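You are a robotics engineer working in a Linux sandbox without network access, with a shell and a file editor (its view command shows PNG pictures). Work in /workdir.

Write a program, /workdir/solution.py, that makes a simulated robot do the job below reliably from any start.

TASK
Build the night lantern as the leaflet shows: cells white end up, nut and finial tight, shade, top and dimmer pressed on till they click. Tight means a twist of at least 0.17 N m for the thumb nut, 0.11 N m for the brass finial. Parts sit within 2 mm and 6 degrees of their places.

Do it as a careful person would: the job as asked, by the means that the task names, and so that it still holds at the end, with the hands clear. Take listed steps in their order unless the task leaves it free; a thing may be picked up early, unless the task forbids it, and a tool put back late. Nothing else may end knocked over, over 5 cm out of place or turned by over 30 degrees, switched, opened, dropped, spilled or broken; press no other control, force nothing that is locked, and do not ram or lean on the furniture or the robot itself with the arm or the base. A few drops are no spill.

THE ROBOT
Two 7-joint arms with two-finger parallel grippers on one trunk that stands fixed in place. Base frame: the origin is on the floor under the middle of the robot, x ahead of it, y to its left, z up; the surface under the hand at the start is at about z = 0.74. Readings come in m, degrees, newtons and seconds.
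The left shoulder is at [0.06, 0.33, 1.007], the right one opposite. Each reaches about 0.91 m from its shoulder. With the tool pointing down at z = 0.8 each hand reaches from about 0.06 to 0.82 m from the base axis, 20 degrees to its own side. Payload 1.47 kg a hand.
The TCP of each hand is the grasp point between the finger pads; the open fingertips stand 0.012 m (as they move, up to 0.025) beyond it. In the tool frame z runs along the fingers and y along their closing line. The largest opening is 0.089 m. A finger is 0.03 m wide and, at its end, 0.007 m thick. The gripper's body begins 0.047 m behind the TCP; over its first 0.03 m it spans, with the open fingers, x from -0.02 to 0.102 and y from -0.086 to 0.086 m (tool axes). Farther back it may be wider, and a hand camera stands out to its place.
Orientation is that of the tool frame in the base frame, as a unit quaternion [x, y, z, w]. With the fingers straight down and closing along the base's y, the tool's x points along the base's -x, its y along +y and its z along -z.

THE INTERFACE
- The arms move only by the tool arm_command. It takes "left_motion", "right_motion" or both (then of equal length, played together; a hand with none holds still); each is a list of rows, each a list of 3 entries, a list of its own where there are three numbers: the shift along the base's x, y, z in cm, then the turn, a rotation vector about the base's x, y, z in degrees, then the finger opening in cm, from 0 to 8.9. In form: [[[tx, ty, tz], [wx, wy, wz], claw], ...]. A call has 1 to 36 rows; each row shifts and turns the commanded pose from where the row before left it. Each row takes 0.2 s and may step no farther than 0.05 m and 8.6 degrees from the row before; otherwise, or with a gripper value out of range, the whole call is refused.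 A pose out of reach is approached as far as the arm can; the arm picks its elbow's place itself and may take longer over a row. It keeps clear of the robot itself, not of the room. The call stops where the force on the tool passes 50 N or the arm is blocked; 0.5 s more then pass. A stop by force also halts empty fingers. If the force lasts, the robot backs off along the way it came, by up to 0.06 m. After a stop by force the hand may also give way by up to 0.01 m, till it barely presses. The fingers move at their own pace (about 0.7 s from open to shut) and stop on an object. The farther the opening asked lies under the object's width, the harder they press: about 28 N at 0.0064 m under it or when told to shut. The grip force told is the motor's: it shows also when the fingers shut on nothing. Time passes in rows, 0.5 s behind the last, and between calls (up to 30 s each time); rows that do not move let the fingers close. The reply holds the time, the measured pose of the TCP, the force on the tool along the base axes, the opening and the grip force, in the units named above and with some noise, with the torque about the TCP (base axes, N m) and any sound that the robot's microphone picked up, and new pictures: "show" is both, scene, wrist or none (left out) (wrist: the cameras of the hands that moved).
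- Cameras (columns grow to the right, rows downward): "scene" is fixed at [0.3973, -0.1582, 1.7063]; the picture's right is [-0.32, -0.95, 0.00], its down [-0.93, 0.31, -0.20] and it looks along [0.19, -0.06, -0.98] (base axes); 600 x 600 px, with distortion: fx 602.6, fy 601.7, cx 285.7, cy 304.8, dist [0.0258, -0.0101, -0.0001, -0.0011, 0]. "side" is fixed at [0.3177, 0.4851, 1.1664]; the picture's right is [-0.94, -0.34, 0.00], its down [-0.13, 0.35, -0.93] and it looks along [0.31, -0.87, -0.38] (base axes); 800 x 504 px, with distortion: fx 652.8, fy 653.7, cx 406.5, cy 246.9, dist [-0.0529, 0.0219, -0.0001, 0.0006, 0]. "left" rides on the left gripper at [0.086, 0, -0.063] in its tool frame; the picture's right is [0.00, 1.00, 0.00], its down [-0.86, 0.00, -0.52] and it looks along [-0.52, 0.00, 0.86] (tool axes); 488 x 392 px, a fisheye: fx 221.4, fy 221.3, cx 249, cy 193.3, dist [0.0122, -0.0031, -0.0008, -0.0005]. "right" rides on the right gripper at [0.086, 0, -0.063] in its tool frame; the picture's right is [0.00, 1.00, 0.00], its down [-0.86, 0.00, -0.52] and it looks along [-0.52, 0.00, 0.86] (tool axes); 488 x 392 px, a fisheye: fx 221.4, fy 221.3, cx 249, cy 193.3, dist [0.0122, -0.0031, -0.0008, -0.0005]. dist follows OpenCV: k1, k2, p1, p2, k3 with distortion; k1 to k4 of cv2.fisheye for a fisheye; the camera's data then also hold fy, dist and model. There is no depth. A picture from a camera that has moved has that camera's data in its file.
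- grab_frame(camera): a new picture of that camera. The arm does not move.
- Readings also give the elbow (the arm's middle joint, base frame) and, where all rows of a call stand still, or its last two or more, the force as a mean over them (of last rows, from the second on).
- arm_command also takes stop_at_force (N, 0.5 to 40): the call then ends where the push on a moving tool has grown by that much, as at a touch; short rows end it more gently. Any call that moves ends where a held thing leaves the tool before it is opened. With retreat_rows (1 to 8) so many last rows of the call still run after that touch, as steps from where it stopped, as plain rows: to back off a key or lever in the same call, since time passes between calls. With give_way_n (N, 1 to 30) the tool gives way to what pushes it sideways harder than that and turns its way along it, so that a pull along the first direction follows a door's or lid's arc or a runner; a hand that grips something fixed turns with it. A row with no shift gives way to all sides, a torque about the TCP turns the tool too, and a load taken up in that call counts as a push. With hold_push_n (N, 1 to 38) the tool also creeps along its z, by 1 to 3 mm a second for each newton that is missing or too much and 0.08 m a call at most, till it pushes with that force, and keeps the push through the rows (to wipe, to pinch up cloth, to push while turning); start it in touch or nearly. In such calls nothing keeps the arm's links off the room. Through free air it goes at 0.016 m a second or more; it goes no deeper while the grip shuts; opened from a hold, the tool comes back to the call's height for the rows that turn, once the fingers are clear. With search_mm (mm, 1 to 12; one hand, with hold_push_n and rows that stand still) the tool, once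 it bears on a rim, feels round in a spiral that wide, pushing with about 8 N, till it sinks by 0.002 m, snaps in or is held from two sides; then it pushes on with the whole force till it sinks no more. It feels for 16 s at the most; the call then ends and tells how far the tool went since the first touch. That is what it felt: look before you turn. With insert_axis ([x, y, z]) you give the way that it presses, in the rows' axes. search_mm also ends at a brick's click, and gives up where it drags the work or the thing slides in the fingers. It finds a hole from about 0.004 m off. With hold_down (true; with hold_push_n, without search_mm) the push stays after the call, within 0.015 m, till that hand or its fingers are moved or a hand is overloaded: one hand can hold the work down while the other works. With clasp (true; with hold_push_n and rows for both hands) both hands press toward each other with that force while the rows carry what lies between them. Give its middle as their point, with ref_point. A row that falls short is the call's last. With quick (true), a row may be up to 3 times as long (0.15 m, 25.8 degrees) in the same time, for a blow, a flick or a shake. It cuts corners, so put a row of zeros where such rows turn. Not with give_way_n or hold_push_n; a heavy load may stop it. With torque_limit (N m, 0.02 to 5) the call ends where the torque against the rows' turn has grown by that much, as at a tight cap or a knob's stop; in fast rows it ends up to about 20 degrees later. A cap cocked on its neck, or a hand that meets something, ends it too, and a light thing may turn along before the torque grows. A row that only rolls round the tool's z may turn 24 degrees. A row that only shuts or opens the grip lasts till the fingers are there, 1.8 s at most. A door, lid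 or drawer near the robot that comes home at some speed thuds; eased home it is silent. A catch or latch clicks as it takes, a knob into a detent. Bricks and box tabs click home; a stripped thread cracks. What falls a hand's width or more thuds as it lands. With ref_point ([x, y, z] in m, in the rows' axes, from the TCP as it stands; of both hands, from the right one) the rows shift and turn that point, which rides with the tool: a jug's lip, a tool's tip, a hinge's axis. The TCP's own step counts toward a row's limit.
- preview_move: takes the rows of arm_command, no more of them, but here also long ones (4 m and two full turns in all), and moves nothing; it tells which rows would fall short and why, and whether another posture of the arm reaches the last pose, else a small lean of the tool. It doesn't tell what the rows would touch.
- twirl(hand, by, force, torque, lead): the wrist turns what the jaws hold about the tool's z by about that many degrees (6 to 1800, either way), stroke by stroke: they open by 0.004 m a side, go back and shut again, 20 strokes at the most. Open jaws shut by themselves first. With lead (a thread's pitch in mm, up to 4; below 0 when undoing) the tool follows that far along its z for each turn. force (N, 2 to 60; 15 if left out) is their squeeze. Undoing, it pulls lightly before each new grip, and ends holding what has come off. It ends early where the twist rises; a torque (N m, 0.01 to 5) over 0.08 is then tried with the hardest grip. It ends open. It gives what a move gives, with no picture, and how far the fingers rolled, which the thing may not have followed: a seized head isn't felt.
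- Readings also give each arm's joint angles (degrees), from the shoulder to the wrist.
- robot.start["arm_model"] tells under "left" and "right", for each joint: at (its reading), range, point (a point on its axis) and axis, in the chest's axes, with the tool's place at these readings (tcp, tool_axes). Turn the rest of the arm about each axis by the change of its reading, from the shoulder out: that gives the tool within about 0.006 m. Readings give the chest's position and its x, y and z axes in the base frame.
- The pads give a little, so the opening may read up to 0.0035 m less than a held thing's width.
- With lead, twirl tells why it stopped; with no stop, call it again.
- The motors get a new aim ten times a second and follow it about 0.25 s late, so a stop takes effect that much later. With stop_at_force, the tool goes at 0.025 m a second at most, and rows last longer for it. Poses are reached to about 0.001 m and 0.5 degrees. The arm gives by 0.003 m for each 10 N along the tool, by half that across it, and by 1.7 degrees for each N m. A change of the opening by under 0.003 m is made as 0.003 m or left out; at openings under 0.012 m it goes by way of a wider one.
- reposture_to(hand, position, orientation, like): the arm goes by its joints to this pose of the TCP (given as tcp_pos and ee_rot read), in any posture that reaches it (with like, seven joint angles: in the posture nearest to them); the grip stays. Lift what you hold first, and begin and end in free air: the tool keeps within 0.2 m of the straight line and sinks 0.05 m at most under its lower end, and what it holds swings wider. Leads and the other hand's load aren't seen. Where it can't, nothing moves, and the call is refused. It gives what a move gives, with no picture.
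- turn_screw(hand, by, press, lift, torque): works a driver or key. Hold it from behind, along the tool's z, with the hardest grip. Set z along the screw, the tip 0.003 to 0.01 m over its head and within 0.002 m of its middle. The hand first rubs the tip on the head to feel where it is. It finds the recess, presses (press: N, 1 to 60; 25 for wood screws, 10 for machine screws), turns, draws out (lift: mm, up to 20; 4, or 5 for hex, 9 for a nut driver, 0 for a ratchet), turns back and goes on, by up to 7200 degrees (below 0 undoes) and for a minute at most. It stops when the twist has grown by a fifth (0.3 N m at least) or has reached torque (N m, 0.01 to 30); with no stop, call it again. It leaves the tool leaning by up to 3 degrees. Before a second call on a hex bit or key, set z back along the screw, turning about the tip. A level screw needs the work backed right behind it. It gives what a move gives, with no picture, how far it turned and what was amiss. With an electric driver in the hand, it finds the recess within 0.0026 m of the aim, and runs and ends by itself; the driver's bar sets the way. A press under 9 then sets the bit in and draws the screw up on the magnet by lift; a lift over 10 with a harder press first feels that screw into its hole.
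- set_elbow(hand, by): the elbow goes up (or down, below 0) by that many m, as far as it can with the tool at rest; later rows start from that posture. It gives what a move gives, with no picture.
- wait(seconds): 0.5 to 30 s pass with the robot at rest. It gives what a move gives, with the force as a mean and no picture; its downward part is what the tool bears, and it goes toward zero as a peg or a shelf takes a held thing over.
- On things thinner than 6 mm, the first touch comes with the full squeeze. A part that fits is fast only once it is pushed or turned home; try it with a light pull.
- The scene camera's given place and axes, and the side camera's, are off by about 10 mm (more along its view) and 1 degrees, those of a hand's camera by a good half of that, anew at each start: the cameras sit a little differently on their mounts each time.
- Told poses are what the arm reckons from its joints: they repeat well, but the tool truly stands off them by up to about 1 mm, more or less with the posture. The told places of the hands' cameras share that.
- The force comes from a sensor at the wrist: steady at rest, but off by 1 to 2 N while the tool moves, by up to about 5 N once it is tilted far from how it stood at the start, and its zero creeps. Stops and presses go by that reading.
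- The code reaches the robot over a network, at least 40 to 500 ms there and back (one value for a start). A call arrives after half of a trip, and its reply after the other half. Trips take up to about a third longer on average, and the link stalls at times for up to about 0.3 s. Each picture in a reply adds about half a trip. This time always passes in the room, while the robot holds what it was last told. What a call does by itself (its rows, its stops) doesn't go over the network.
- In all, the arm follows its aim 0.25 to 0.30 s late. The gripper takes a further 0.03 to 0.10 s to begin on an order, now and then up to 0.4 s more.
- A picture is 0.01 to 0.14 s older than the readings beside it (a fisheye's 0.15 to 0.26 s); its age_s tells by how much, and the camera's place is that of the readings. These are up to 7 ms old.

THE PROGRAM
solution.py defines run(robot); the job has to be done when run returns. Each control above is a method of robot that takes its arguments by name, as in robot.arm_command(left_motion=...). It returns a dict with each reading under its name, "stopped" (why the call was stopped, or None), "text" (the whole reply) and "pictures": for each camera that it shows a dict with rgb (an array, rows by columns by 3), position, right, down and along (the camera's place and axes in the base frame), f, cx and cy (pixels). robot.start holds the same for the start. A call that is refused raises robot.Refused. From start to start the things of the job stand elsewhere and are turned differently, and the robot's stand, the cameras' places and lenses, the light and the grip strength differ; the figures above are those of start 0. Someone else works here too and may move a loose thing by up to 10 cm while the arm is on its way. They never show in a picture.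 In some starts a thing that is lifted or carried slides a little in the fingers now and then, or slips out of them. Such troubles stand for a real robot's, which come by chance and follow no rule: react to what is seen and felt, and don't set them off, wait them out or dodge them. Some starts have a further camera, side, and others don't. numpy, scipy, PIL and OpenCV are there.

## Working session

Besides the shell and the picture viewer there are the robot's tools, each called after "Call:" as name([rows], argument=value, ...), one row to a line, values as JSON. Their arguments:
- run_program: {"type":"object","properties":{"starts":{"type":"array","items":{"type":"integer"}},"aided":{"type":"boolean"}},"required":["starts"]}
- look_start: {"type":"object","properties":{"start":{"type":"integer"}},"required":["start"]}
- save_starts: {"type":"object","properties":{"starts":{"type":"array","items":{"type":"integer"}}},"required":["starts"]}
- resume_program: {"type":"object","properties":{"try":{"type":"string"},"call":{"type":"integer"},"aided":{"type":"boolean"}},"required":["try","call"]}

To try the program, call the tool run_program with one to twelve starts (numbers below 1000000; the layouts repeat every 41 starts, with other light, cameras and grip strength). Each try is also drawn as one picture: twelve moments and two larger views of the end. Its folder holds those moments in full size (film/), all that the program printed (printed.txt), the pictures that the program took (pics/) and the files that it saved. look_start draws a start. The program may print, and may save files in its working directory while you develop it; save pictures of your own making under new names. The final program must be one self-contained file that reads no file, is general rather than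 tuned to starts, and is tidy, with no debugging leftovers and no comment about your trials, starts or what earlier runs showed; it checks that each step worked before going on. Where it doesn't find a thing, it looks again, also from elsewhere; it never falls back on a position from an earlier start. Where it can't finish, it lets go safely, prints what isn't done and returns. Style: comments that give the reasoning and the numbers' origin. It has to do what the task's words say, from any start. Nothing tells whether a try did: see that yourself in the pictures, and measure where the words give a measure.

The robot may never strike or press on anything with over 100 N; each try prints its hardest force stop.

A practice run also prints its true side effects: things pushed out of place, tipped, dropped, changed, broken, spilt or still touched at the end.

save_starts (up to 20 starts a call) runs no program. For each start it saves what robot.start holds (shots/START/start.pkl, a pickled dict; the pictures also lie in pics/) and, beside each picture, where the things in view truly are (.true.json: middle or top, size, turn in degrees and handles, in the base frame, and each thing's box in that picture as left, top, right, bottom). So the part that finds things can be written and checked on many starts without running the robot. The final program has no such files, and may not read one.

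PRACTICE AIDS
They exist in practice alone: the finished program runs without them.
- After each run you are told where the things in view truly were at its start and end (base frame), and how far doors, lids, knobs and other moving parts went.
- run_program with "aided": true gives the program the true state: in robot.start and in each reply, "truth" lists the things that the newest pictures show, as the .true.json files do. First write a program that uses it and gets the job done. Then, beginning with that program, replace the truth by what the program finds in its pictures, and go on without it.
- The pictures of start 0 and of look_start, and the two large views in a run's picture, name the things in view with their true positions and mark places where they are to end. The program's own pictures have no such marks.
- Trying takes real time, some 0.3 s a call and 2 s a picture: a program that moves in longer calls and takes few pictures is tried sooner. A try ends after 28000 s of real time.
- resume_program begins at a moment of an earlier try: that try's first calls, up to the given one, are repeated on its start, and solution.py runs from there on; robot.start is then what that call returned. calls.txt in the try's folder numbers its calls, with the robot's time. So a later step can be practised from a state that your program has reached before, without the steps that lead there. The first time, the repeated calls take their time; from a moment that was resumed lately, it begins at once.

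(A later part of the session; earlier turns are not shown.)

Call:
run_program(starts=[30,31,32,33,34,35])

```text
start 30: the program ran to its end; ended at 805 s after 492 calls; force stops 0; side effects: none; picture: runs/037_start30/film.png
truly, at the start (base frame, m): lantern foot middle [0.654, -0.147, 0.783], turned -21.0 degrees; green cell middle [0.564, 0.117, 0.765], turned 170.0 degrees; green cell middle [0.478, -0.166, 0.765], turned 97.0 degrees; green cell middle [0.614, -0.257, 0.765], turned -56.0 degrees; battery barrel middle [0.463, -0.081, 0.766], turned 166.0 degrees; brass collar middle [0.728, 0.092, 0.746], turned 27.0 degrees; light plate middle [0.823, -0.057, 0.747], turned -171.0 degrees; amber filter middle [0.793, -0.25, 0.757], turned -59.0 degrees; thumb nut middle [0.536, -0.133, 0.748], turned -94.0 degrees; lantern shade middle [0.726, -0.407, 0.766], turned -24.0 degrees; lantern top middle [0.62, -0.417, 0.753], turned -103.0 degrees; brass finial middle [0.586, -0.299, 0.754], turned -110.0 degrees; dimmer cap middle [0.528, -0.265, 0.747], turned -41.0 degrees; anchor winch middle [0.575, 0.165, 0.747], turned -90.0 degrees; foremast middle [0.675, 0.165, 0.771], turned -90.0 degrees; deck crane middle [0.575, 0.25, 0.755], turned -90.0 degrees
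truly, at the end (base frame, m): lantern foot middle [0.654, -0.147, 0.783], turned -22.0 degrees; green cell middle [0.661, -0.156, 0.781], turned -17.0 degrees; green cell middle [0.658, -0.136, 0.781], turned -44.0 degrees; green cell middle [0.642, -0.148, 0.781], turned 55.0 degrees; battery barrel middle [0.654, -0.147, 0.782], turned 166.0 degrees; brass collar middle [0.654, -0.146, 0.762], turned 28.0 degrees; light plate middle [0.654, -0.146, 0.815], turned 159.0 degrees; amber filter middle [0.655, -0.147, 0.834], turned -59.0 degrees; thumb nut middle [0.654, -0.147, 0.825], turned 28.0 degrees; lantern shade middle [0.654, -0.146, 0.843], turned -27.0 degrees; lantern top middle [0.654, -0.146, 0.876], turned -102.0 degrees; brass finial middle [0.654, -0.146, 0.895], turned -96.0 degrees; dimmer cap middle [0.638, -0.187, 0.764], turned -89.0 degrees; crane tower middle [0.575, 0.33, 0.755], turned -90.0 degrees; model hull middle [0.665, 0.406, 0.802], turned -90.0 degrees; deck crane middle [0.575, 0.25, 0.755], turned -90.0 degrees
nut: the fingers did not close on the nut
The lantern is built.

start 31: the program ran to its end; ended at 797 s after 433 calls; force stops 0; side effects: none; picture: runs/037_start31/film.png
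truly, at the start (base frame, m): lantern foot middle [0.357, -0.086, 0.783], turned 174.0 degrees; green cell middle [0.622, -0.007, 0.765], turned -163.0 degrees; green cell middle [0.544, -0.119, 0.765], turned -163.0 degrees; green cell middle [0.685, -0.178, 0.765], turned -26.0 degrees; battery barrel middle [0.546, 0.034, 0.766], turned 89.0 degrees; brass collar middle [0.71, 0.106, 0.746], turned 111.0 degrees; light plate middle [0.519, -0.184, 0.747], turned -35.0 degrees; amber filter middle [0.739, 0.009, 0.757], turned -63.0 degrees; thumb nut middle [0.697, -0.285, 0.748], turned 15.0 degrees; lantern shade middle [0.534, -0.388, 0.766], turned -103.0 degrees; lantern top middle [0.559, -0.28, 0.753], turned -121.0 degrees; brass finial middle [0.645, -0.135, 0.754], turned 151.0 degrees; dimmer cap middle [0.672, -0.232, 0.747], turned -86.0 degrees; anchor winch middle [0.475, 0.165, 0.747], turned -90.0 degrees; foremast middle [0.575, 0.165, 0.771], turned -90.0 degrees; deck crane middle [0.475, 0.25, 0.755], turned -90.0 degrees
truly, at the end (base frame, m): lantern foot middle [0.356, -0.089, 0.783], turned 170.0 degrees; green cell middle [0.346, -0.081, 0.781], turned -52.0 degrees; green cell middle [0.354, -0.101, 0.781], turned -112.0 degrees; green cell middle [0.367, -0.085, 0.781], turned 86.0 degrees; battery barrel middle [0.356, -0.089, 0.782], turned 85.0 degrees; brass collar middle [0.356, -0.088, 0.762], turned 119.0 degrees; light plate middle [0.355, -0.088, 0.815], turned -40.0 degrees; amber filter middle [0.355, -0.088, 0.834], turned -62.0 degrees; thumb nut middle [0.356, -0.089, 0.825], turned 50.0 degrees; lantern shade middle [0.355, -0.088, 0.843], turned -104.0 degrees; lantern top middle [0.355, -0.088, 0.876], turned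 -122.0 degrees; brass finial middle [0.355, -0.088, 0.895], turned -105.0 degrees; dimmer cap middle [0.363, -0.047, 0.764], turned -143.0 degrees; model hull middle [0.565, 0.406, 0.802], turned -90.0 degrees; crane tower middle [0.475, 0.33, 0.755], turned -90.0 degrees; deck crane middle [0.475, 0.25, 0.755], turned -90.0 degrees
The lantern is built.

start 32: the program ran to its end; ended at 975 s after 508 calls; force stops 0; side effects: none; picture: runs/037_start32/film.png
truly, at the start (base frame, m): lantern foot middle [0.565, -0.22, 0.783], turned -90.0 degrees; green cell middle [0.389, -0.02, 0.765], turned 49.0 degrees; green cell middle [0.387, -0.076, 0.765], turned 161.0 degrees; green cell middle [0.654, -0.128, 0.765], turned -158.0 degrees; battery barrel middle [0.413, -0.139, 0.766], turned -144.0 degrees; brass collar middle [0.655, 0.038, 0.746], turned 38.0 degrees; light plate middle [0.735, -0.166, 0.747], turned -99.0 degrees; amber filter middle [0.624, -0.473, 0.757], turned -54.0 degrees; thumb nut middle [0.659, -0.284, 0.748], turned -159.0 degrees; lantern shade middle [0.557, -0.07, 0.766], turned -26.0 degrees; lantern top middle [0.578, -0.332, 0.753], turned 16.0 degrees; brass finial middle [0.461, -0.396, 0.754], turned 18.0 degrees; dimmer cap middle [0.513, -0.425, 0.747], turned 87.0 degrees; anchor winch middle [0.475, 0.115, 0.747], turned -90.0 degrees; foremast middle [0.575, 0.115, 0.771], turned -90.0 degrees; deck crane middle [0.475, 0.2, 0.755], turned -90.0 degrees
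truly, at the end (base frame, m): lantern foot middle [0.564, -0.218, 0.783], turned -93.0 degrees; green cell middle [0.559, -0.207, 0.781], turned 167.0 degrees; green cell middle [0.575, -0.219, 0.781], turned -36.0 degrees; green cell middle [0.557, -0.228, 0.781], turned -42.0 degrees; battery barrel middle [0.564, -0.218, 0.782], turned -149.0 degrees; brass collar middle [0.564, -0.217, 0.762], turned -13.0 degrees; light plate middle [0.564, -0.218, 0.815], turned 36.0 degrees; amber filter middle [0.564, -0.217, 0.834], turned -54.0 degrees; thumb nut middle [0.564, -0.218, 0.825], turned 143.0 degrees; lantern shade middle [0.564, -0.218, 0.843], turned -26.0 degrees; lantern top middle [0.564, -0.218, 0.876], turned 16.0 degrees; brass finial middle [0.564, -0.218, 0.895], turned 96.0 degrees; dimmer cap middle [0.521, -0.216, 0.764], turned 16.0 degrees; model hull middle [0.565, 0.356, 0.802], turned -90.0 degrees; crane tower middle [0.475, 0.28, 0.755], turned -90.0 degrees; deck crane middle [0.475, 0.2, 0.755], turned -90.0 degrees
plate: the plate slipped out of the fingers
The lantern is built.

start 33: the program ran to its end; ended at 788 s after 451 calls; force stops 0; side effects: none; picture: runs/037_start33/film.png
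truly, at the start (base frame, m): lantern foot middle [0.47, -0.169, 0.783], turned -4.0 degrees; green cell middle [0.555, 0.092, 0.765], turned 132.0 degrees; green cell middle [0.63, -0.081, 0.765], turned -69.0 degrees; green cell middle [0.52, -0.063, 0.765], turned 42.0 degrees; battery barrel middle [0.709, -0.067, 0.766], turned 60.0 degrees; brass collar middle [0.703, -0.227, 0.746], turned 44.0 degrees; light plate middle [0.606, -0.225, 0.747], turned 105.0 degrees; amber filter middle [0.638, 0.055, 0.757], turned 133.0 degrees; thumb nut middle [0.616, -0.131, 0.748], turned 13.0 degrees; lantern shade middle [0.671, -0.425, 0.766], turned 86.0 degrees; lantern top middle [0.526, -0.319, 0.753], turned -107.0 degrees; brass finial middle [0.446, -0.348, 0.754], turned -33.0 degrees; dimmer cap middle [0.447, -0.413, 0.747], turned 172.0 degrees; anchor winch middle [0.525, 0.165, 0.747], turned -90.0 degrees; foremast middle [0.625, 0.165, 0.771], turned -90.0 degrees
truly, at the end (base frame, m): lantern foot middle [0.471, -0.17, 0.783], turned -11.0 degrees; green cell middle [0.479, -0.177, 0.781], turned -73.0 degrees; green cell middle [0.459, -0.174, 0.781], turned 41.0 degrees; green cell middle [0.472, -0.158, 0.781], turned -89.0 degrees; battery barrel middle [0.47, -0.169, 0.782], turned 52.0 degrees; brass collar middle [0.47, -0.169, 0.762], turned 36.0 degrees; light plate middle [0.47, -0.17, 0.815], turned 98.0 degrees; amber filter middle [0.47, -0.17, 0.834], turned 133.0 degrees; thumb nut middle [0.471, -0.17, 0.825], turned 161.0 degrees; lantern shade middle [0.47, -0.17, 0.843], turned 86.0 degrees; lantern top middle [0.47, -0.17, 0.876], turned -107.0 degrees; brass finial middle [0.47, -0.17, 0.895], turned 86.0 degrees; dimmer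 cap middle [0.462, -0.212, 0.764], turned -34.0 degrees; crane tower middle [0.525, 0.33, 0.755], turned -90.0 degrees; model hull middle [0.615, 0.406, 0.802], turned -90.0 degrees; deck crane middle [0.525, 0.25, 0.755], turned -90.0 degrees
dimmer: the fingers did not close on the dimmer
The lantern is built.

start 34: the program ran to its end; ended at 906 s after 489 calls; force stops 0; side effects: none; picture: runs/037_start34/film.png
truly, at the start (base frame, m): lantern foot middle [0.503, 0.036, 0.783], turned 75.0 degrees; green cell middle [0.736, 0.057, 0.765], turned -7.0 degrees; green cell middle [0.574, -0.081, 0.765], turned -46.0 degrees; green cell middle [0.601, -0.301, 0.765], turned -60.0 degrees; battery barrel middle [0.67, -0.034, 0.766], turned 13.0 degrees; brass collar middle [0.756, -0.137, 0.746], turned -135.0 degrees; light plate middle [0.511, -0.105, 0.747], turned 101.0 degrees; amber filter middle [0.571, -0.196, 0.757], turned 98.0 degrees; thumb nut middle [0.519, -0.271, 0.748], turned 43.0 degrees; lantern shade middle [0.72, -0.333, 0.766], turned 65.0 degrees; lantern top middle [0.553, -0.425, 0.753], turned 125.0 degrees; brass finial middle [0.673, -0.186, 0.754], turned 81.0 degrees; dimmer cap middle [0.629, -0.204, 0.747], turned -98.0 degrees; anchor winch middle [0.575, 0.165, 0.747], turned -90.0 degrees; foremast middle [0.675, 0.165, 0.771], turned -90.0 degrees; deck crane middle [0.575, 0.25, 0.755], turned -90.0 degrees
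truly, at the end (base frame, m): lantern foot middle [0.503, 0.038, 0.783], turned 72.0 degrees; green cell middle [0.512, 0.046, 0.781], turned 35.0 degrees; green cell middle [0.505, 0.026, 0.781], turned 73.0 degrees; green cell middle [0.491, 0.041, 0.781], turned -107.0 degrees; battery barrel middle [0.503, 0.038, 0.782], turned 11.0 degrees; brass collar middle [0.502, 0.037, 0.762], turned -169.0 degrees; light plate middle [0.504, 0.038, 0.815], turned 98.0 degrees; amber filter middle [0.504, 0.038, 0.834], turned 98.0 degrees; thumb nut middle [0.503, 0.038, 0.825], turned 180.0 degrees; lantern shade middle [0.504, 0.038, 0.843], turned 65.0 degrees; lantern top middle [0.504, 0.038, 0.876], turned 124.0 degrees; brass finial middle [0.504, 0.038, 0.895], turned -54.0 degrees; dimmer cap middle [0.544, 0.025, 0.764], turned -143.0 degrees; crane tower middle [0.575, 0.33, 0.755], turned -90.0 degrees; model hull middle [0.665, 0.406, 0.802], turned -90.0 degrees; deck crane middle [0.575, 0.25, 0.755], turned -90.0 degrees
finial: no free way for the left arm
The lantern is built.

start 35: the program ran to its end; ended at 915 s after 451 calls; force stops 0; side effects: none; picture: runs/037_start35/film.png
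truly, at the start (base frame, m): lantern foot middle [0.656, -0.243, 0.783], turned -77.0 degrees; green cell middle [0.523, 0.011, 0.765], turned -39.0 degrees; green cell middle [0.521, -0.152, 0.765], turned -109.0 degrees; green cell middle [0.631, -0.343, 0.765], turned -143.0 degrees; battery barrel middle [0.481, -0.084, 0.766], turned 3.0 degrees; brass collar middle [0.704, -0.115, 0.746], turned 129.0 degrees; light plate middle [0.656, 0.0, 0.747], turned -56.0 degrees; amber filter middle [0.565, -0.352, 0.757], turned -21.0 degrees; thumb nut middle [0.503, -0.416, 0.748], turned 42.0 degrees; lantern shade middle [0.733, -0.438, 0.766], turned -157.0 degrees; lantern top middle [0.466, -0.276, 0.753], turned -45.0 degrees; brass finial middle [0.574, -0.507, 0.754], turned -72.0 degrees; dimmer cap middle [0.78, -0.273, 0.747], turned -81.0 degrees; anchor winch middle [0.575, 0.065, 0.747], turned -90.0 degrees; foremast middle [0.675, 0.065, 0.771], turned -90.0 degrees; deck crane middle [0.575, 0.15, 0.755], turned -90.0 degrees
truly, at the end (base frame, m): lantern foot middle [0.659, -0.24, 0.783], turned -87.0 degrees; green cell middle [0.653, -0.252, 0.781], turned 69.0 degrees; green cell middle [0.672, -0.24, 0.781], turned 45.0 degrees; green cell middle [0.652, -0.231, 0.781], turned -35.0 degrees; battery barrel middle [0.659, -0.241, 0.782], turned -8.0 degrees; brass collar middle [0.659, -0.241, 0.762], turned 180.0 degrees; light plate middle [0.659, -0.241, 0.815], turned 112.0 degrees; amber filter middle [0.66, -0.242, 0.834], turned -21.0 degrees; thumb nut middle [0.659, -0.24, 0.825], turned -85.0 degrees; lantern shade middle [0.659, -0.241, 0.843], turned -156.0 degrees; lantern top middle [0.659, -0.241, 0.876], turned -46.0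 degrees; brass finial middle [0.659, -0.241, 0.895], turned 47.0 degrees; dimmer cap middle [0.616, -0.243, 0.764], turned 161.0 degrees; model hull middle [0.665, 0.306, 0.802], turned -90.0 degrees; crane tower middle [0.575, 0.23, 0.755], turned -90.0 degrees
plate: the fingers met something at the plate
The lantern is built.
```

```bash
cd /workdir; ls runs/037_start32; for s in 30 31 32 33 34 35; do echo == $s; cat runs/037_start$s/printed.txt; done; head -5 runs/037_start32/calls.txt | cut -c1-250
```

```text
calls.txt
film
film.png
pics
printed.txt
solution.py
== 30
nut: the fingers did not close on the nut
The lantern is built.
== 31
The lantern is built.
== 32
plate: the plate slipped out of the fingers
The lantern is built.
== 33
dimmer: the fingers did not close on the dimmer
The lantern is built.
== 34
finial: no free way for the left arm
The lantern is built.
== 35
plate: the fingers met something at the plate
The lantern is built.
1 4.0 s reposture_to
2 6.0 s reposture_to
3 7.1 s arm_command
4 9.5 s reposture_to
5 10.5 s arm_command
```

View /workdir/runs/037_start32/film.png

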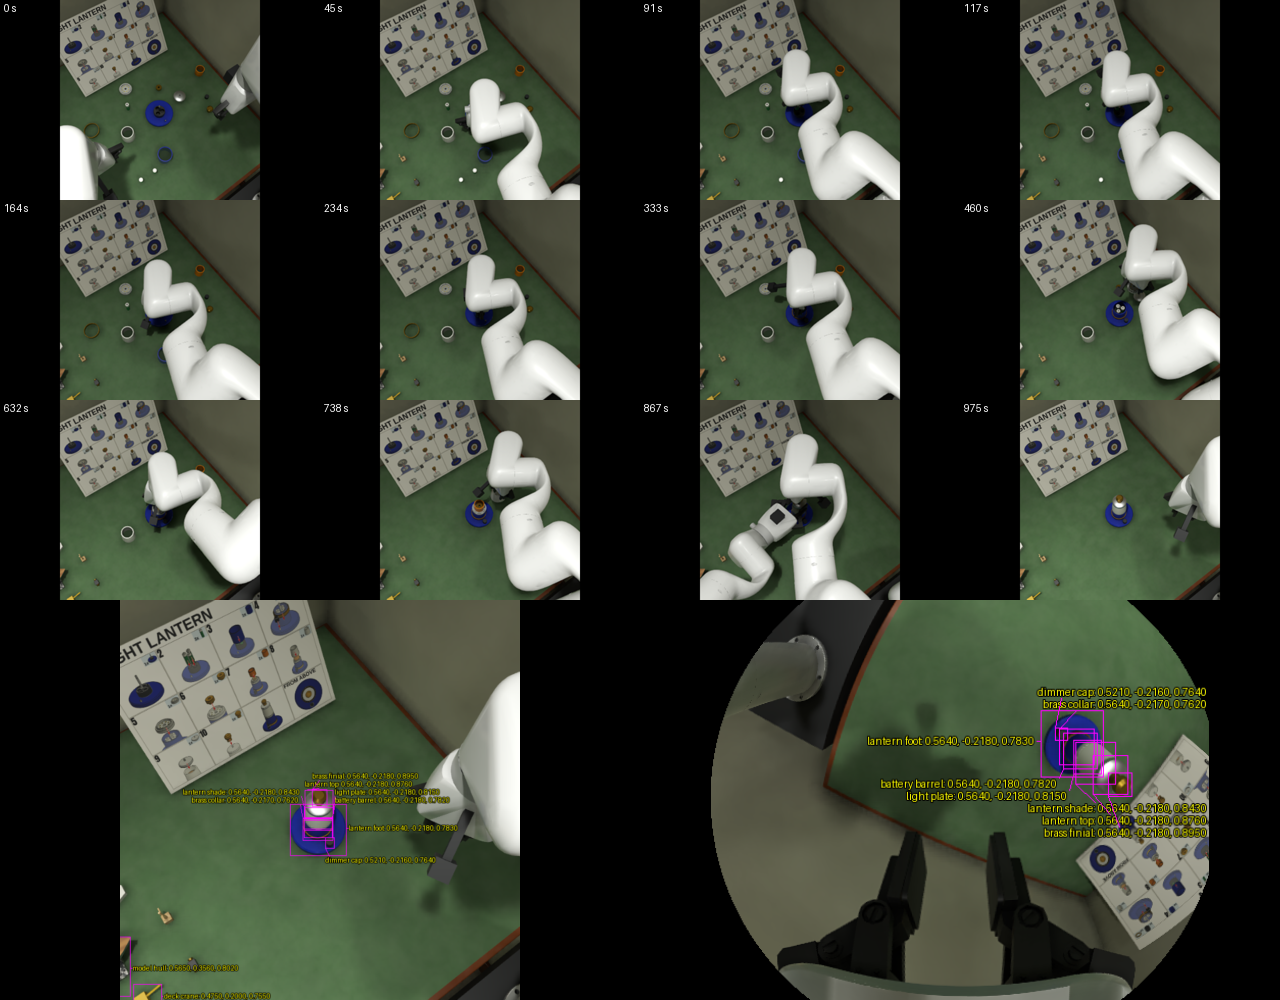

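Call:
run_program(starts=[36,37,38,39,40])

```text
start 36: the program ran to its end; ended at 784 s after 443 calls; force stops 0; side effects: none; picture: runs/038_start36/film.png
truly, at the start (base frame, m): lantern foot middle [0.644, -0.176, 0.783], turned -90.0 degrees; green cell middle [0.654, 0.101, 0.765], turned -122.0 degrees; green cell middle [0.604, -0.005, 0.765], turned 37.0 degrees; green cell middle [0.473, -0.249, 0.765], turned -134.0 degrees; battery barrel middle [0.503, -0.351, 0.766], turned 91.0 degrees; brass collar middle [0.736, -0.041, 0.746], turned -163.0 degrees; light plate middle [0.758, -0.181, 0.747], turned -99.0 degrees; amber filter middle [0.754, -0.292, 0.757], turned 74.0 degrees; thumb nut middle [0.613, -0.277, 0.748], turned -24.0 degrees; lantern shade middle [0.646, -0.411, 0.766], turned 138.0 degrees; lantern top middle [0.741, -0.389, 0.753], turned 18.0 degrees; brass finial middle [0.481, -0.197, 0.754], turned 89.0 degrees; dimmer cap middle [0.599, -0.066, 0.747], turned 149.0 degrees; anchor winch middle [0.525, 0.165, 0.747], turned -90.0 degrees; foremast middle [0.625, 0.165, 0.771], turned -90.0 degrees; deck crane middle [0.525, 0.25, 0.755], turned -90.0 degrees
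truly, at the end (base frame, m): lantern foot middle [0.644, -0.175, 0.783], turned -93.0 degrees; green cell middle [0.638, -0.185, 0.781], turned 11.0 degrees; green cell middle [0.638, -0.164, 0.781], turned 164.0 degrees; green cell middle [0.656, -0.175, 0.781], turned 12.0 degrees; battery barrel middle [0.643, -0.175, 0.782], turned 88.0 degrees; brass collar middle [0.643, -0.175, 0.762], turned -153.0 degrees; light plate middle [0.644, -0.175, 0.815], turned -107.0 degrees; amber filter middle [0.645, -0.175, 0.834], turned 73.0 degrees; thumb nut middle [0.644, -0.175, 0.825], turned 22.0 degrees; lantern shade middle [0.644, -0.175, 0.843], turned 138.0 degrees; lantern top middle [0.644, -0.175, 0.876], turned 18.0 degrees; brass finial middle [0.644, -0.175, 0.895], turned -152.0 degrees; dimmer cap middle [0.601, -0.172, 0.764], turned 84.0 degrees; crane tower middle [0.525, 0.33, 0.755], turned -90.0 degrees; model hull middle [0.615, 0.406, 0.802], turned -90.0 degrees; deck crane middle [0.525, 0.25, 0.755], turned -90.0 degrees
The lantern is built.

start 37: the program ran to its end; ended at 840 s after 458 calls; force stops 0; side effects: none; picture: runs/038_start37/film.png
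truly, at the start (base frame, m): lantern foot middle [0.695, -0.17, 0.783], turned -179.0 degrees; green cell middle [0.611, 0.108, 0.765], turned 74.0 degrees; green cell middle [0.701, -0.005, 0.765], turned -4.0 degrees; green cell middle [0.549, -0.255, 0.765], turned 113.0 degrees; battery barrel middle [0.43, -0.274, 0.766], turned -170.0 degrees; brass collar middle [0.512, 0.021, 0.746], turned -160.0 degrees; light plate middle [0.631, -0.06, 0.747], turned 4.0 degrees; amber filter middle [0.692, 0.107, 0.757], turned 82.0 degrees; thumb nut middle [0.492, -0.063, 0.748], turned 21.0 degrees; lantern shade middle [0.517, -0.145, 0.766], turned -19.0 degrees; lantern top middle [0.713, -0.397, 0.753], turned 101.0 degrees; brass finial middle [0.52, -0.31, 0.754], turned 108.0 degrees; dimmer cap middle [0.746, -0.315, 0.747], turned -73.0 degrees; anchor winch middle [0.475, 0.165, 0.747], turned -90.0 degrees; foremast middle [0.575, 0.165, 0.771], turned -90.0 degrees; deck crane middle [0.475, 0.25, 0.755], turned -90.0 degrees
truly, at the end (base frame, m): lantern foot middle [0.685, -0.172, 0.783], turned 174.0 degrees; green cell middle [0.696, -0.167, 0.781], turned 144.0 degrees; green cell middle [0.676, -0.164, 0.781], turned 129.0 degrees; green cell middle [0.684, -0.184, 0.781], turned -73.0 degrees; battery barrel middle [0.685, -0.171, 0.782], turned 138.0 degrees; brass collar middle [0.685, -0.171, 0.762], turned -167.0 degrees; light plate middle [0.686, -0.173, 0.815], turned -7.0 degrees; amber filter middle [0.685, -0.174, 0.834], turned 82.0 degrees; thumb nut middle [0.685, -0.172, 0.825], turned 51.0 degrees; lantern shade middle [0.686, -0.173, 0.843], turned -19.0 degrees; lantern top middle [0.686, -0.173, 0.876], turned 101.0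 degrees; brass finial middle [0.686, -0.173, 0.895], turned -118.0 degrees; dimmer cap middle [0.69, -0.129, 0.764], turned 155.0 degrees; model hull middle [0.565, 0.406, 0.802], turned -90.0 degrees; crane tower middle [0.475, 0.33, 0.755], turned -90.0 degrees; deck crane middle [0.475, 0.25, 0.755], turned -90.0 degrees
cell: it has slid in the fingers
The lantern is built.

start 38: the program ran to its end; ended at 426 s after 221 calls; force stops 0; side effects: none; picture: runs/038_start38/film.png
truly, at the start (base frame, m): lantern foot middle [0.659, -0.139, 0.783], turned -99.0 degrees; green cell middle [0.731, 0.073, 0.765], turned -134.0 degrees; green cell middle [0.7, -0.04, 0.765], turned 63.0 degrees; green cell middle [0.591, -0.34, 0.765], turned -78.0 degrees; battery barrel middle [0.487, -0.011, 0.766], turned -14.0 degrees; brass collar middle [0.85, 0.093, 0.746], turned -111.0 degrees; light plate middle [0.772, -0.073, 0.747], turned 107.0 degrees; amber filter middle [0.521, -0.171, 0.757], turned 161.0 degrees; thumb nut middle [0.572, -0.296, 0.748], turned -70.0 degrees; lantern shade middle [0.697, -0.364, 0.766], turned -52.0 degrees; lantern top middle [0.529, -0.368, 0.753], turned -40.0 degrees; brass finial middle [0.729, -0.242, 0.754], turned -64.0 degrees; dimmer cap middle [0.467, -0.205, 0.747], turned -129.0 degrees; anchor winch middle [0.575, 0.165, 0.747], turned -90.0 degrees; deck crane middle [0.575, 0.25, 0.755], turned -90.0 degrees; foremast middle [0.675, 0.165, 0.771], turned -90.0 degrees
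truly, at the end (base frame, m): lantern foot middle [0.656, -0.14, 0.783], turned -97.0 degrees; green cell middle [0.649, -0.149, 0.781], turned 69.0 degrees; green cell middle [0.652, -0.128, 0.781], turned -168.0 degrees; green cell middle [0.668, -0.141, 0.781], turned 21.0 degrees; battery barrel middle [0.656, -0.139, 0.782], turned -11.0 degrees; brass collar middle [0.85, 0.093, 0.746], turned -111.0 degrees; light plate middle [0.772, -0.073, 0.747], turned 107.0 degrees; amber filter middle [0.521, -0.171, 0.757], turned 161.0 degrees; thumb nut middle [0.572, -0.296, 0.748], turned -70.0 degrees; lantern shade middle [0.697, -0.364, 0.766], turned -52.0 degrees; lantern top middle [0.529, -0.368, 0.753], turned -40.0 degrees; brass finial middle [0.729, -0.242, 0.754], turned -64.0 degrees; dimmer cap middle [0.614, -0.134, 0.764], turned -171.0 degrees; crane tower middle [0.575, 0.33, 0.755], turned -90.0 degrees; model hull middle [0.665, 0.406, 0.802], turned -90.0 degrees; deck crane middle [0.575, 0.25, 0.755], turned -90.0 degrees
collar: the hand cannot get at the collar
collar: the hand cannot get at the collar
collar: the hand cannot get at the collar
collar: the hand cannot get at the collar
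collar: the hand cannot get at the collar
collar: the hand cannot get at the collar
collar: the hand cannot get at the collar
collar: the hand cannot get at the collar
collar: the hand cannot get at the collar
collar: the hand cannot get at the collar
Not done: collar, plate, nut, filter, shade, top, finial.

start 39: the program ran to its end; ended at 999 s after 498 calls; force stops 0; side effects: none; picture: runs/038_start39/film.png
truly, at the start (base frame, m): lantern foot middle [0.488, -0.075, 0.783], turned -79.0 degrees; green cell middle [0.661, 0.129, 0.765], turned -106.0 degrees; green cell middle [0.624, -0.108, 0.765], turned 5.0 degrees; green cell middle [0.573, -0.174, 0.765], turned 121.0 degrees; battery barrel middle [0.5, 0.085, 0.766], turned -68.0 degrees; brass collar middle [0.637, 0.022, 0.746], turned -73.0 degrees; light plate middle [0.718, -0.098, 0.747], turned -117.0 degrees; amber filter middle [0.759, -0.195, 0.757], turned 100.0 degrees; thumb nut middle [0.673, -0.312, 0.748], turned 152.0 degrees; lantern shade middle [0.556, -0.239, 0.766], turned 136.0 degrees; lantern top middle [0.405, -0.443, 0.753], turned -130.0 degrees; brass finial middle [0.429, -0.226, 0.754], turned -2.0 degrees; dimmer cap middle [0.493, -0.38, 0.747], turned 64.0 degrees; anchor winch middle [0.475, 0.165, 0.747], turned -90.0 degrees; foremast middle [0.575, 0.165, 0.771], turned -90.0 degrees; deck crane middle [0.475, 0.25, 0.755], turned -90.0 degrees
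truly, at the end (base frame, m): lantern foot middle [0.49, -0.075, 0.783], turned -85.0 degrees; green cell middle [0.486, -0.087, 0.781], turned 65.0 degrees; green cell middle [0.483, -0.065, 0.781], turned 115.0 degrees; green cell middle [0.502, -0.075, 0.781], turned -112.0 degrees; battery barrel middle [0.491, -0.075, 0.782], turned -76.0 degrees; brass collar middle [0.49, -0.076, 0.762], turned -171.0 degrees; light plate middle [0.491, -0.075, 0.815], turned 33.0 degrees; amber filter middle [0.491, -0.075, 0.834], turned 100.0 degrees; thumb nut middle [0.49, -0.075, 0.825], turned 91.0 degrees; lantern shade middle [0.491, -0.075, 0.843], turned 137.0 degrees; lantern top middle [0.491, -0.075, 0.876], turned -42.0 degrees; brass finial middle [0.491, -0.075, 0.895], turned -77.0 degrees; dimmer cap middle [0.447, -0.079, 0.764], turned 7.0 degrees; model hull middle [0.565, 0.406, 0.802], turned -90.0 degrees; crane tower middle [0.475, 0.33, 0.755], turned -90.0 degrees; deck crane middle [0.475, 0.25, 0.755], turned -90.0 degrees
plate: the plate slipped out of the fingers
The lantern is built.

start 40: the program ran to its end; ended at 665 s after 402 calls; force stops 0; side effects: none; picture: runs/038_start40/film.png
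truly, at the start (base frame, m): lantern foot middle [0.416, -0.222, 0.783], turned -131.0 degrees; green cell middle [0.729, -0.117, 0.765], turned 145.0 degrees; green cell middle [0.535, -0.205, 0.765], turned 108.0 degrees; green cell middle [0.551, -0.378, 0.765], turned -85.0 degrees; battery barrel middle [0.735, -0.288, 0.766], turned -57.0 degrees; brass collar middle [0.592, 0.053, 0.746], turned 75.0 degrees; light plate middle [0.618, -0.213, 0.747], turned -173.0 degrees; amber filter middle [0.512, -0.065, 0.757], turned -28.0 degrees; thumb nut middle [0.575, -0.307, 0.748], turned -155.0 degrees; lantern shade middle [0.63, -0.452, 0.766], turned -53.0 degrees; lantern top middle [0.65, -0.35, 0.753], turned -161.0 degrees; brass finial middle [0.41, -0.427, 0.754], turned -44.0 degrees; dimmer cap middle [0.528, -0.29, 0.747], turned -43.0 degrees; anchor winch middle [0.475, 0.115, 0.747], turned -90.0 degrees; foremast middle [0.575, 0.115, 0.771], turned -90.0 degrees
truly, at the end (base frame, m): lantern foot middle [0.415, -0.222, 0.783], turned -132.0 degrees; green cell middle [0.403, -0.226, 0.781], turned -91.0 degrees; green cell middle [0.424, -0.23, 0.781], turned -143.0 degrees; green cell middle [0.417, -0.21, 0.781], turned 40.0 degrees; battery barrel middle [0.415, -0.221, 0.782], turned -58.0 degrees; brass collar middle [0.415, -0.221, 0.762], turned 117.0 degrees; light plate middle [0.415, -0.221, 0.815], turned -175.0 degrees; amber filter middle [0.415, -0.221, 0.834], turned -28.0 degrees; thumb nut middle [0.415, -0.222, 0.825], turned 165.0 degrees; lantern shade middle [0.415, -0.221, 0.843], turned -53.0 degrees; lantern top middle [0.415, -0.221, 0.876], turned -162.0 degrees; brass finial middle [0.415, -0.221, 0.895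], turned 75.0 degrees; dimmer cap middle [0.383, -0.193, 0.764], turned 141.0 degrees; model hull middle [0.565, 0.356, 0.802], turned -90.0 degrees; crane tower middle [0.475, 0.28, 0.755], turned -90.0 degrees; deck crane middle [0.475, 0.2, 0.755], turned -90.0 degrees
The lantern is built.
```

View /workdir/runs/038_start38/film.png

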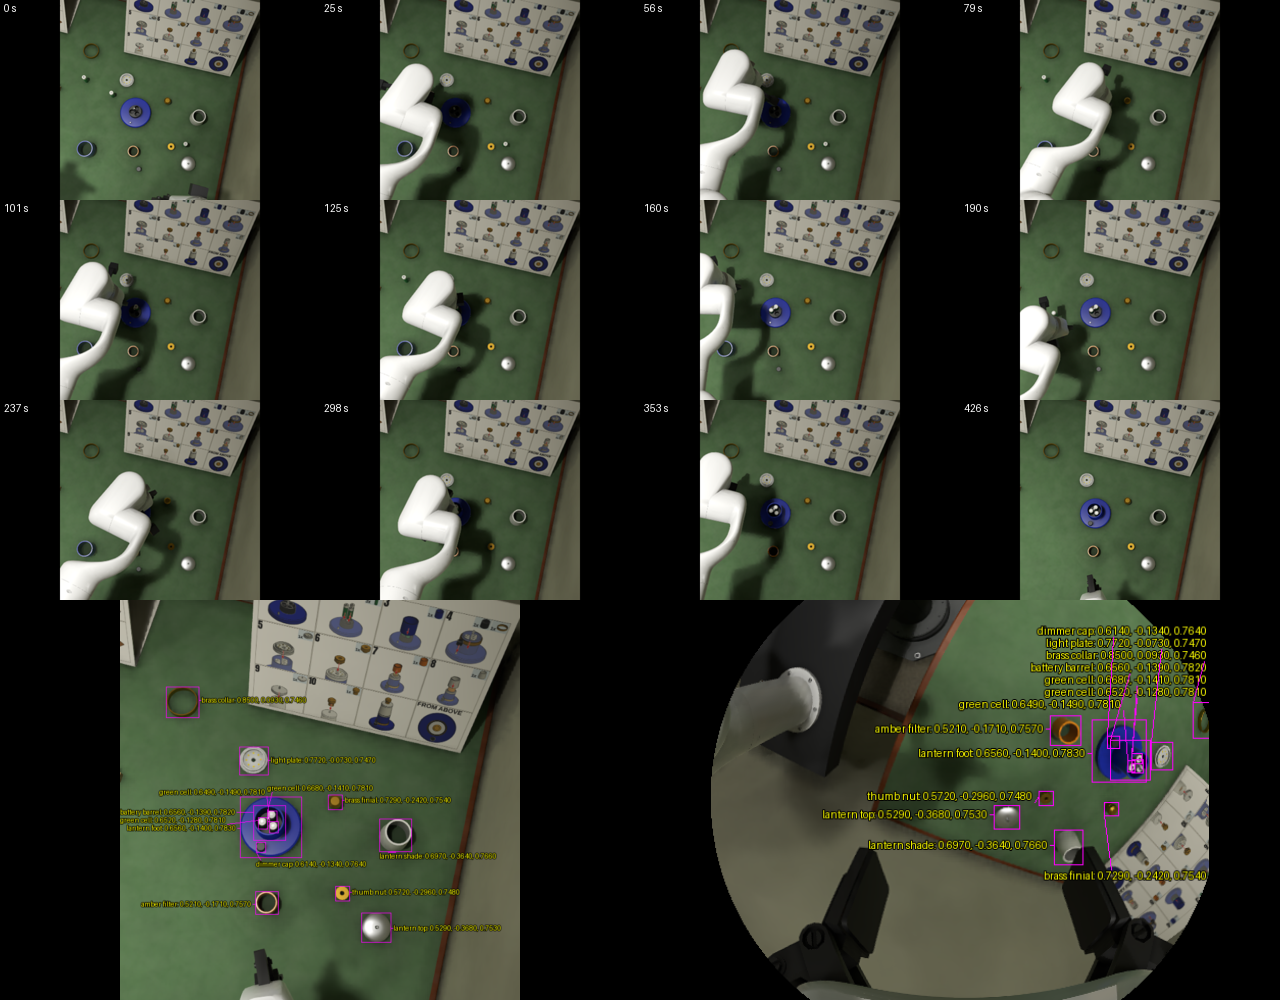

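Call:
save_starts(starts=[30,31,32,33,34,35,36,37,38,39,40])

```text
shots/30: start.pkl, pics/000_scene.true.json, pics/000_right.true.json, pics/000_left.true.json, pics/000_side.true.json
shots/31: start.pkl, pics/000_scene.true.json, pics/000_right.true.json, pics/000_left.true.json, pics/000_side.true.json
shots/32: start.pkl, pics/000_scene.true.json, pics/000_right.true.json, pics/000_left.true.json, pics/000_side.true.json
shots/33: start.pkl, pics/000_scene.true.json, pics/000_right.true.json, pics/000_left.true.json, pics/000_side.true.json
shots/34: start.pkl, pics/000_scene.true.json, pics/000_right.true.json, pics/000_left.true.json, pics/000_side.true.json
shots/35: start.pkl, pics/000_scene.true.json, pics/000_right.true.json, pics/000_left.true.json, pics/000_side.true.json
shots/36: start.pkl, pics/000_scene.true.json, pics/000_right.true.json, pics/000_left.true.json, pics/000_side.true.json
shots/37: start.pkl, pics/000_scene.true.json, pics/000_right.true.json, pics/000_left.true.json, pics/000_side.true.json
shots/38: start.pkl, pics/000_scene.true.json, pics/000_right.true.json, pics/000_left.true.json, pics/000_side.true.json
shots/39: start.pkl, pics/000_scene.true.json, pics/000_right.true.json, pics/000_left.true.json, pics/000_side.true.json
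shots/40: start.pkl, pics/000_scene.true.json, pics/000_right.true.json, pics/000_left.true.json, pics/000_side.true.json
```

```bash
cd /workdir; cat src/g_room.py; cat dev/common.py; ls shots | wc -l; ls runs/038_start38/pics | head -5;  ls runs/038_start38/pics | wc -l
```

```text
# ---- The room and the arms ----

class Room:
    """What the arms must keep clear of: the wall, and a height map of the table."""
    CELL = 2 * MM
    X = np.arange(0.2, 1.1, CELL)  # covers what either hand can reach
    Y = np.arange(-0.75, 0.5, CELL)

    def __init__(self):
        self.wall = self.front = None  # y of the wall on the right, x of the mat's near edge
        self.clutter = np.zeros((len(self.X), len(self.Y)), np.float32)  # all that is no lantern part
        self.mat = self.clutter > 0  # where the bare mat has been seen
        self.foreign = None  # where things lie that are known to belong to others
        self.things = []
        # A loose thing may have been moved unseen, so the hand travels as if the tallest stood everywhere.
        self.tallest = SHAPES["foot"].height
        self.unsure = []  # what may be there and has not been looked at yet
        self.nearer = 0.0  # by how much the wall was felt to be nearer than it looks
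        self.maps = {}  # the height maps last asked for
        self.clicks = 0  # snap fits heard to take, less those heard to let go again

    @property
    def middle(self):
        """The middle of the clear part of the mat, between the wall, the leaflet and the other kit."""
        return np.array([self.front + 0.355, self.wall + 0.34, TABLE_Z])

    def grid(self, z=TABLE_Z):
        return np.stack(np.broadcast_arrays(self.X[:, None], self.Y, z), -1)

    def cells(self, points):
        return (np.clip(np.round((points[..., 0] - self.X[0]) / self.CELL), 0, len(self.X) - 1).astype(int),
                np.clip(np.round((points[..., 1] - self.Y[0]) / self.CELL), 0, len(self.Y) - 1).astype(int))

    def chart(self, views, doubt=0.0):
        """Map the wall and the clutter: what no view has shown as mat is taken to be in the way.

        `doubt` is the error of a camera that has not been fitted yet; what it shows is not kept."""
        mat, grid = self.mat.copy(), self.grid()
        for view in views:
            steep = unit(view.eye - grid)[..., 2] > 0.5  # flatter rays magnify the camera's error
            mat |= (view.sample(view.mat, view.pixels(grid)) > 0.5) & steep
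        mat = cv2.morphologyEx(np.uint8(mat), cv2.MORPH_OPEN, np.ones((3, 3), np.uint8))
        _, labels, stats, _ = cv2.connectedComponentsWithStats(mat)
        mat = labels == 1 + np.argmax(stats[1:, cv2.CC_STAT_AREA])
        if not doubt:
            self.mat = mat
        # Things hide bits of the mat's edges, so an edge is where the outermost quarter of it lies.
        right = np.percentile(self.Y[mat.argmax(1)][mat.any(1)], 25)
        self.front = np.percentile(self.X[mat.argmax(0)][mat.any(0)], 25)
        self.wall = right - 0.013 + doubt + self.nearer  # a wooden rim lies between mat and wall
        self.block(~mat & (self.X[:, None] > self.front + 0.01) & (self.Y > right + 0.006))

    def block(self, blocked):
        """Give the clutter its heights, which are not measured.

        The leaflets, at the back, lean at 54 degrees up to 0.27 m. Of the other kit,
        the small things are under 0.07 m and the hull is 0.12 m high."""
        depth = self.X[:, None] - np.maximum.accumulate(np.where(blocked, 0, self.X[:, None]))
        most = np.clip(1.5 * (self.X[:, None] - self.middle[0] - 0.08), 0.13, 0.28)
        self.clutter = np.float32(np.clip(1.5 * depth, 0.07, most) * blocked)
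        self.maps = {}

    def likely(self, radius):
        """How likely each spot is to hold a lantern part of this radius (0 to 1).

        It would have mostly bare mat round it, as a leaflet's edge has not. The clear part of
        the mat reaches 0.34 m from its middle; beyond that the other kit begins."""
        span = np.arange(-radius - 0.03, radius + 0.03, self.CELL)
        ring = np.abs(np.hypot(span[:, None], span) - radius - 0.018) < 0.01
        apart = cv2.filter2D(np.float32(self.clutter == 0), -1, np.float32(ring / ring.sum())) > 0.6
        apart &= (self.Y > self.wall - 0.02) & (self.X[:, None] > self.front + 0.04)  # its wooden rim looks like brass
        if self.foreign is not None:
            apart &= ~self.foreign
        return apart * np.exp(-(np.linalg.norm(self.grid() - self.middle, axis=-1) / 0.42) ** 8)

    def explain(self, things):
        """Take known things, and the bits of mat that they hide, out of the clutter."""
        self.things = things
        blocked = np.uint8(self.clutter > 0)
        for thing in things:
            blocked[level_distance(self.grid(), thing.middle) < thing.bound + 0.01] = 0
        self.block(cv2.morphologyEx(blocked, cv2.MORPH_OPEN, np.ones((3, 3), np.uint8)) > 0)

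    def stamped(self, things):
        """The height map with the things in it, drawn as piles of discs from the bottom up."""
        discs = []
        for thing in things:
            tilt, toward = np.radians(thing.tilt), bearing(thing.axis)
            for solid in (s for s in thing.shape.solids if not s.hollow):
                for a, b in zip(solid.points, solid.points[1:]):
                    for r, z in np.linspace(a, b, 2 + int(abs(b[1] - a[1]) / (4 * MM))):
                        x, y, z = thing.placed(solid.at + UP * z)
                        discs.append((z + r * np.sin(tilt) - TABLE_Z, y - self.Y[0], x - self.X[0],
                                      max(r * abs(np.cos(tilt)), min(r, 3 * MM)), r, toward))
        heights = np.zeros_like(self.clutter)
        for height, *sizes, toward in sorted(discs):
            column, row, short, long = (int(size / self.CELL * 16) for size in sizes)
            cv2.ellipse(heights, (column, row), (short, long), 90 - toward, 0, 360, float(height), -1, shift=4)
        return np.maximum(heights, self.clutter)

    def heights(self, margin, without=()):
        """The height map with everything widened by the margin."""
        things, width = [t for t in self.things + self.unsure if t not in without], int(round(margin / self.CELL))
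        key = width, *((t.shape, *t.position, *t.axis) for t in things)
        if key not in self.maps:
            disc = cv2.getStructuringElement(cv2.MORPH_ELLIPSE, (2 * width + 1,) * 2)
            heights = cv2.dilate(self.heights(0, without), disc) if width else self.stamped(things)
            self.maps = dict(list(self.maps.items())[-30:] + [(key, heights)])
        return self.maps[key]

    def headroom(self, points, margin, without=()):
        """How far the lowest of the points stays above what lies under it."""
        return float((points[:, 2] - TABLE_Z - self.heights(margin, without)[self.cells(points)]).min())

import numpy as np, cv2, pickle, json, glob, sys
sys.path.insert(0,'/workdir/dev')
from sheet import sheet
from scipy.spatial.transform import Rotation as Rot
def truth(s):
    T={}
    for f in glob.glob(f'/workdir/shots/{s}/pics/*.true.json'):
        for t in json.load(open(f))['things']: T[(t['name'],tuple(t['centre']))]=t
    return list(T.values())
def start(s): return pickle.load(open(f'/workdir/shots/{s}/start.pkl','rb'))
def project(p,X,pos=None,R=None):
    R=np.array([p['right'],p['down'],p['along']]).T if R is None else R
    pos=p['position'] if pos is None else pos
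    c=(np.asarray(X)-pos)@R; d=p['dist']
    if p['model']=='fisheye':
        r=np.hypot(c[...,0],c[...,1])+1e-12; t=np.arctan2(r,c[...,2]); t2=t*t
        s=t*(1+t2*(d[0]+t2*(d[1]+t2*(d[2]+t2*d[3]))))/r
        x,y=c[...,0]*s,c[...,1]*s
    else:
        a,b=c[...,0]/c[...,2],c[...,1]/c[...,2]; r2=a*a+b*b; k=1+r2*(d[0]+r2*(d[1]+r2*d[4]))
        x=a*k+2*d[2]*a*b+d[3]*(r2+2*a*a); y=b*k+d[2]*(r2+2*b*b)+2*d[3]*a*b
    return np.stack([p['f']*x+p['cx'],p['fy']*y+p['cy']],-1)
def ortho(p,z=0.74,x0=0.2,x1=1.1,y0=-0.7,y1=0.35,res=0.002):
    xs=np.arange(x1,x0,-res); ys=np.arange(y1,y0,-res)
    X=np.stack(np.broadcast_arrays(xs[:,None],ys[None,:],z),-1)
    uv=project(p,X).astype(np.float32)
    return cv2.remap(p['rgb'],uv[...,0],uv[...,1],cv2.INTER_LINEAR),xs,ys
41
000_left.json
000_left.png
000_right.json
000_right.png
000_scene.json
120
```

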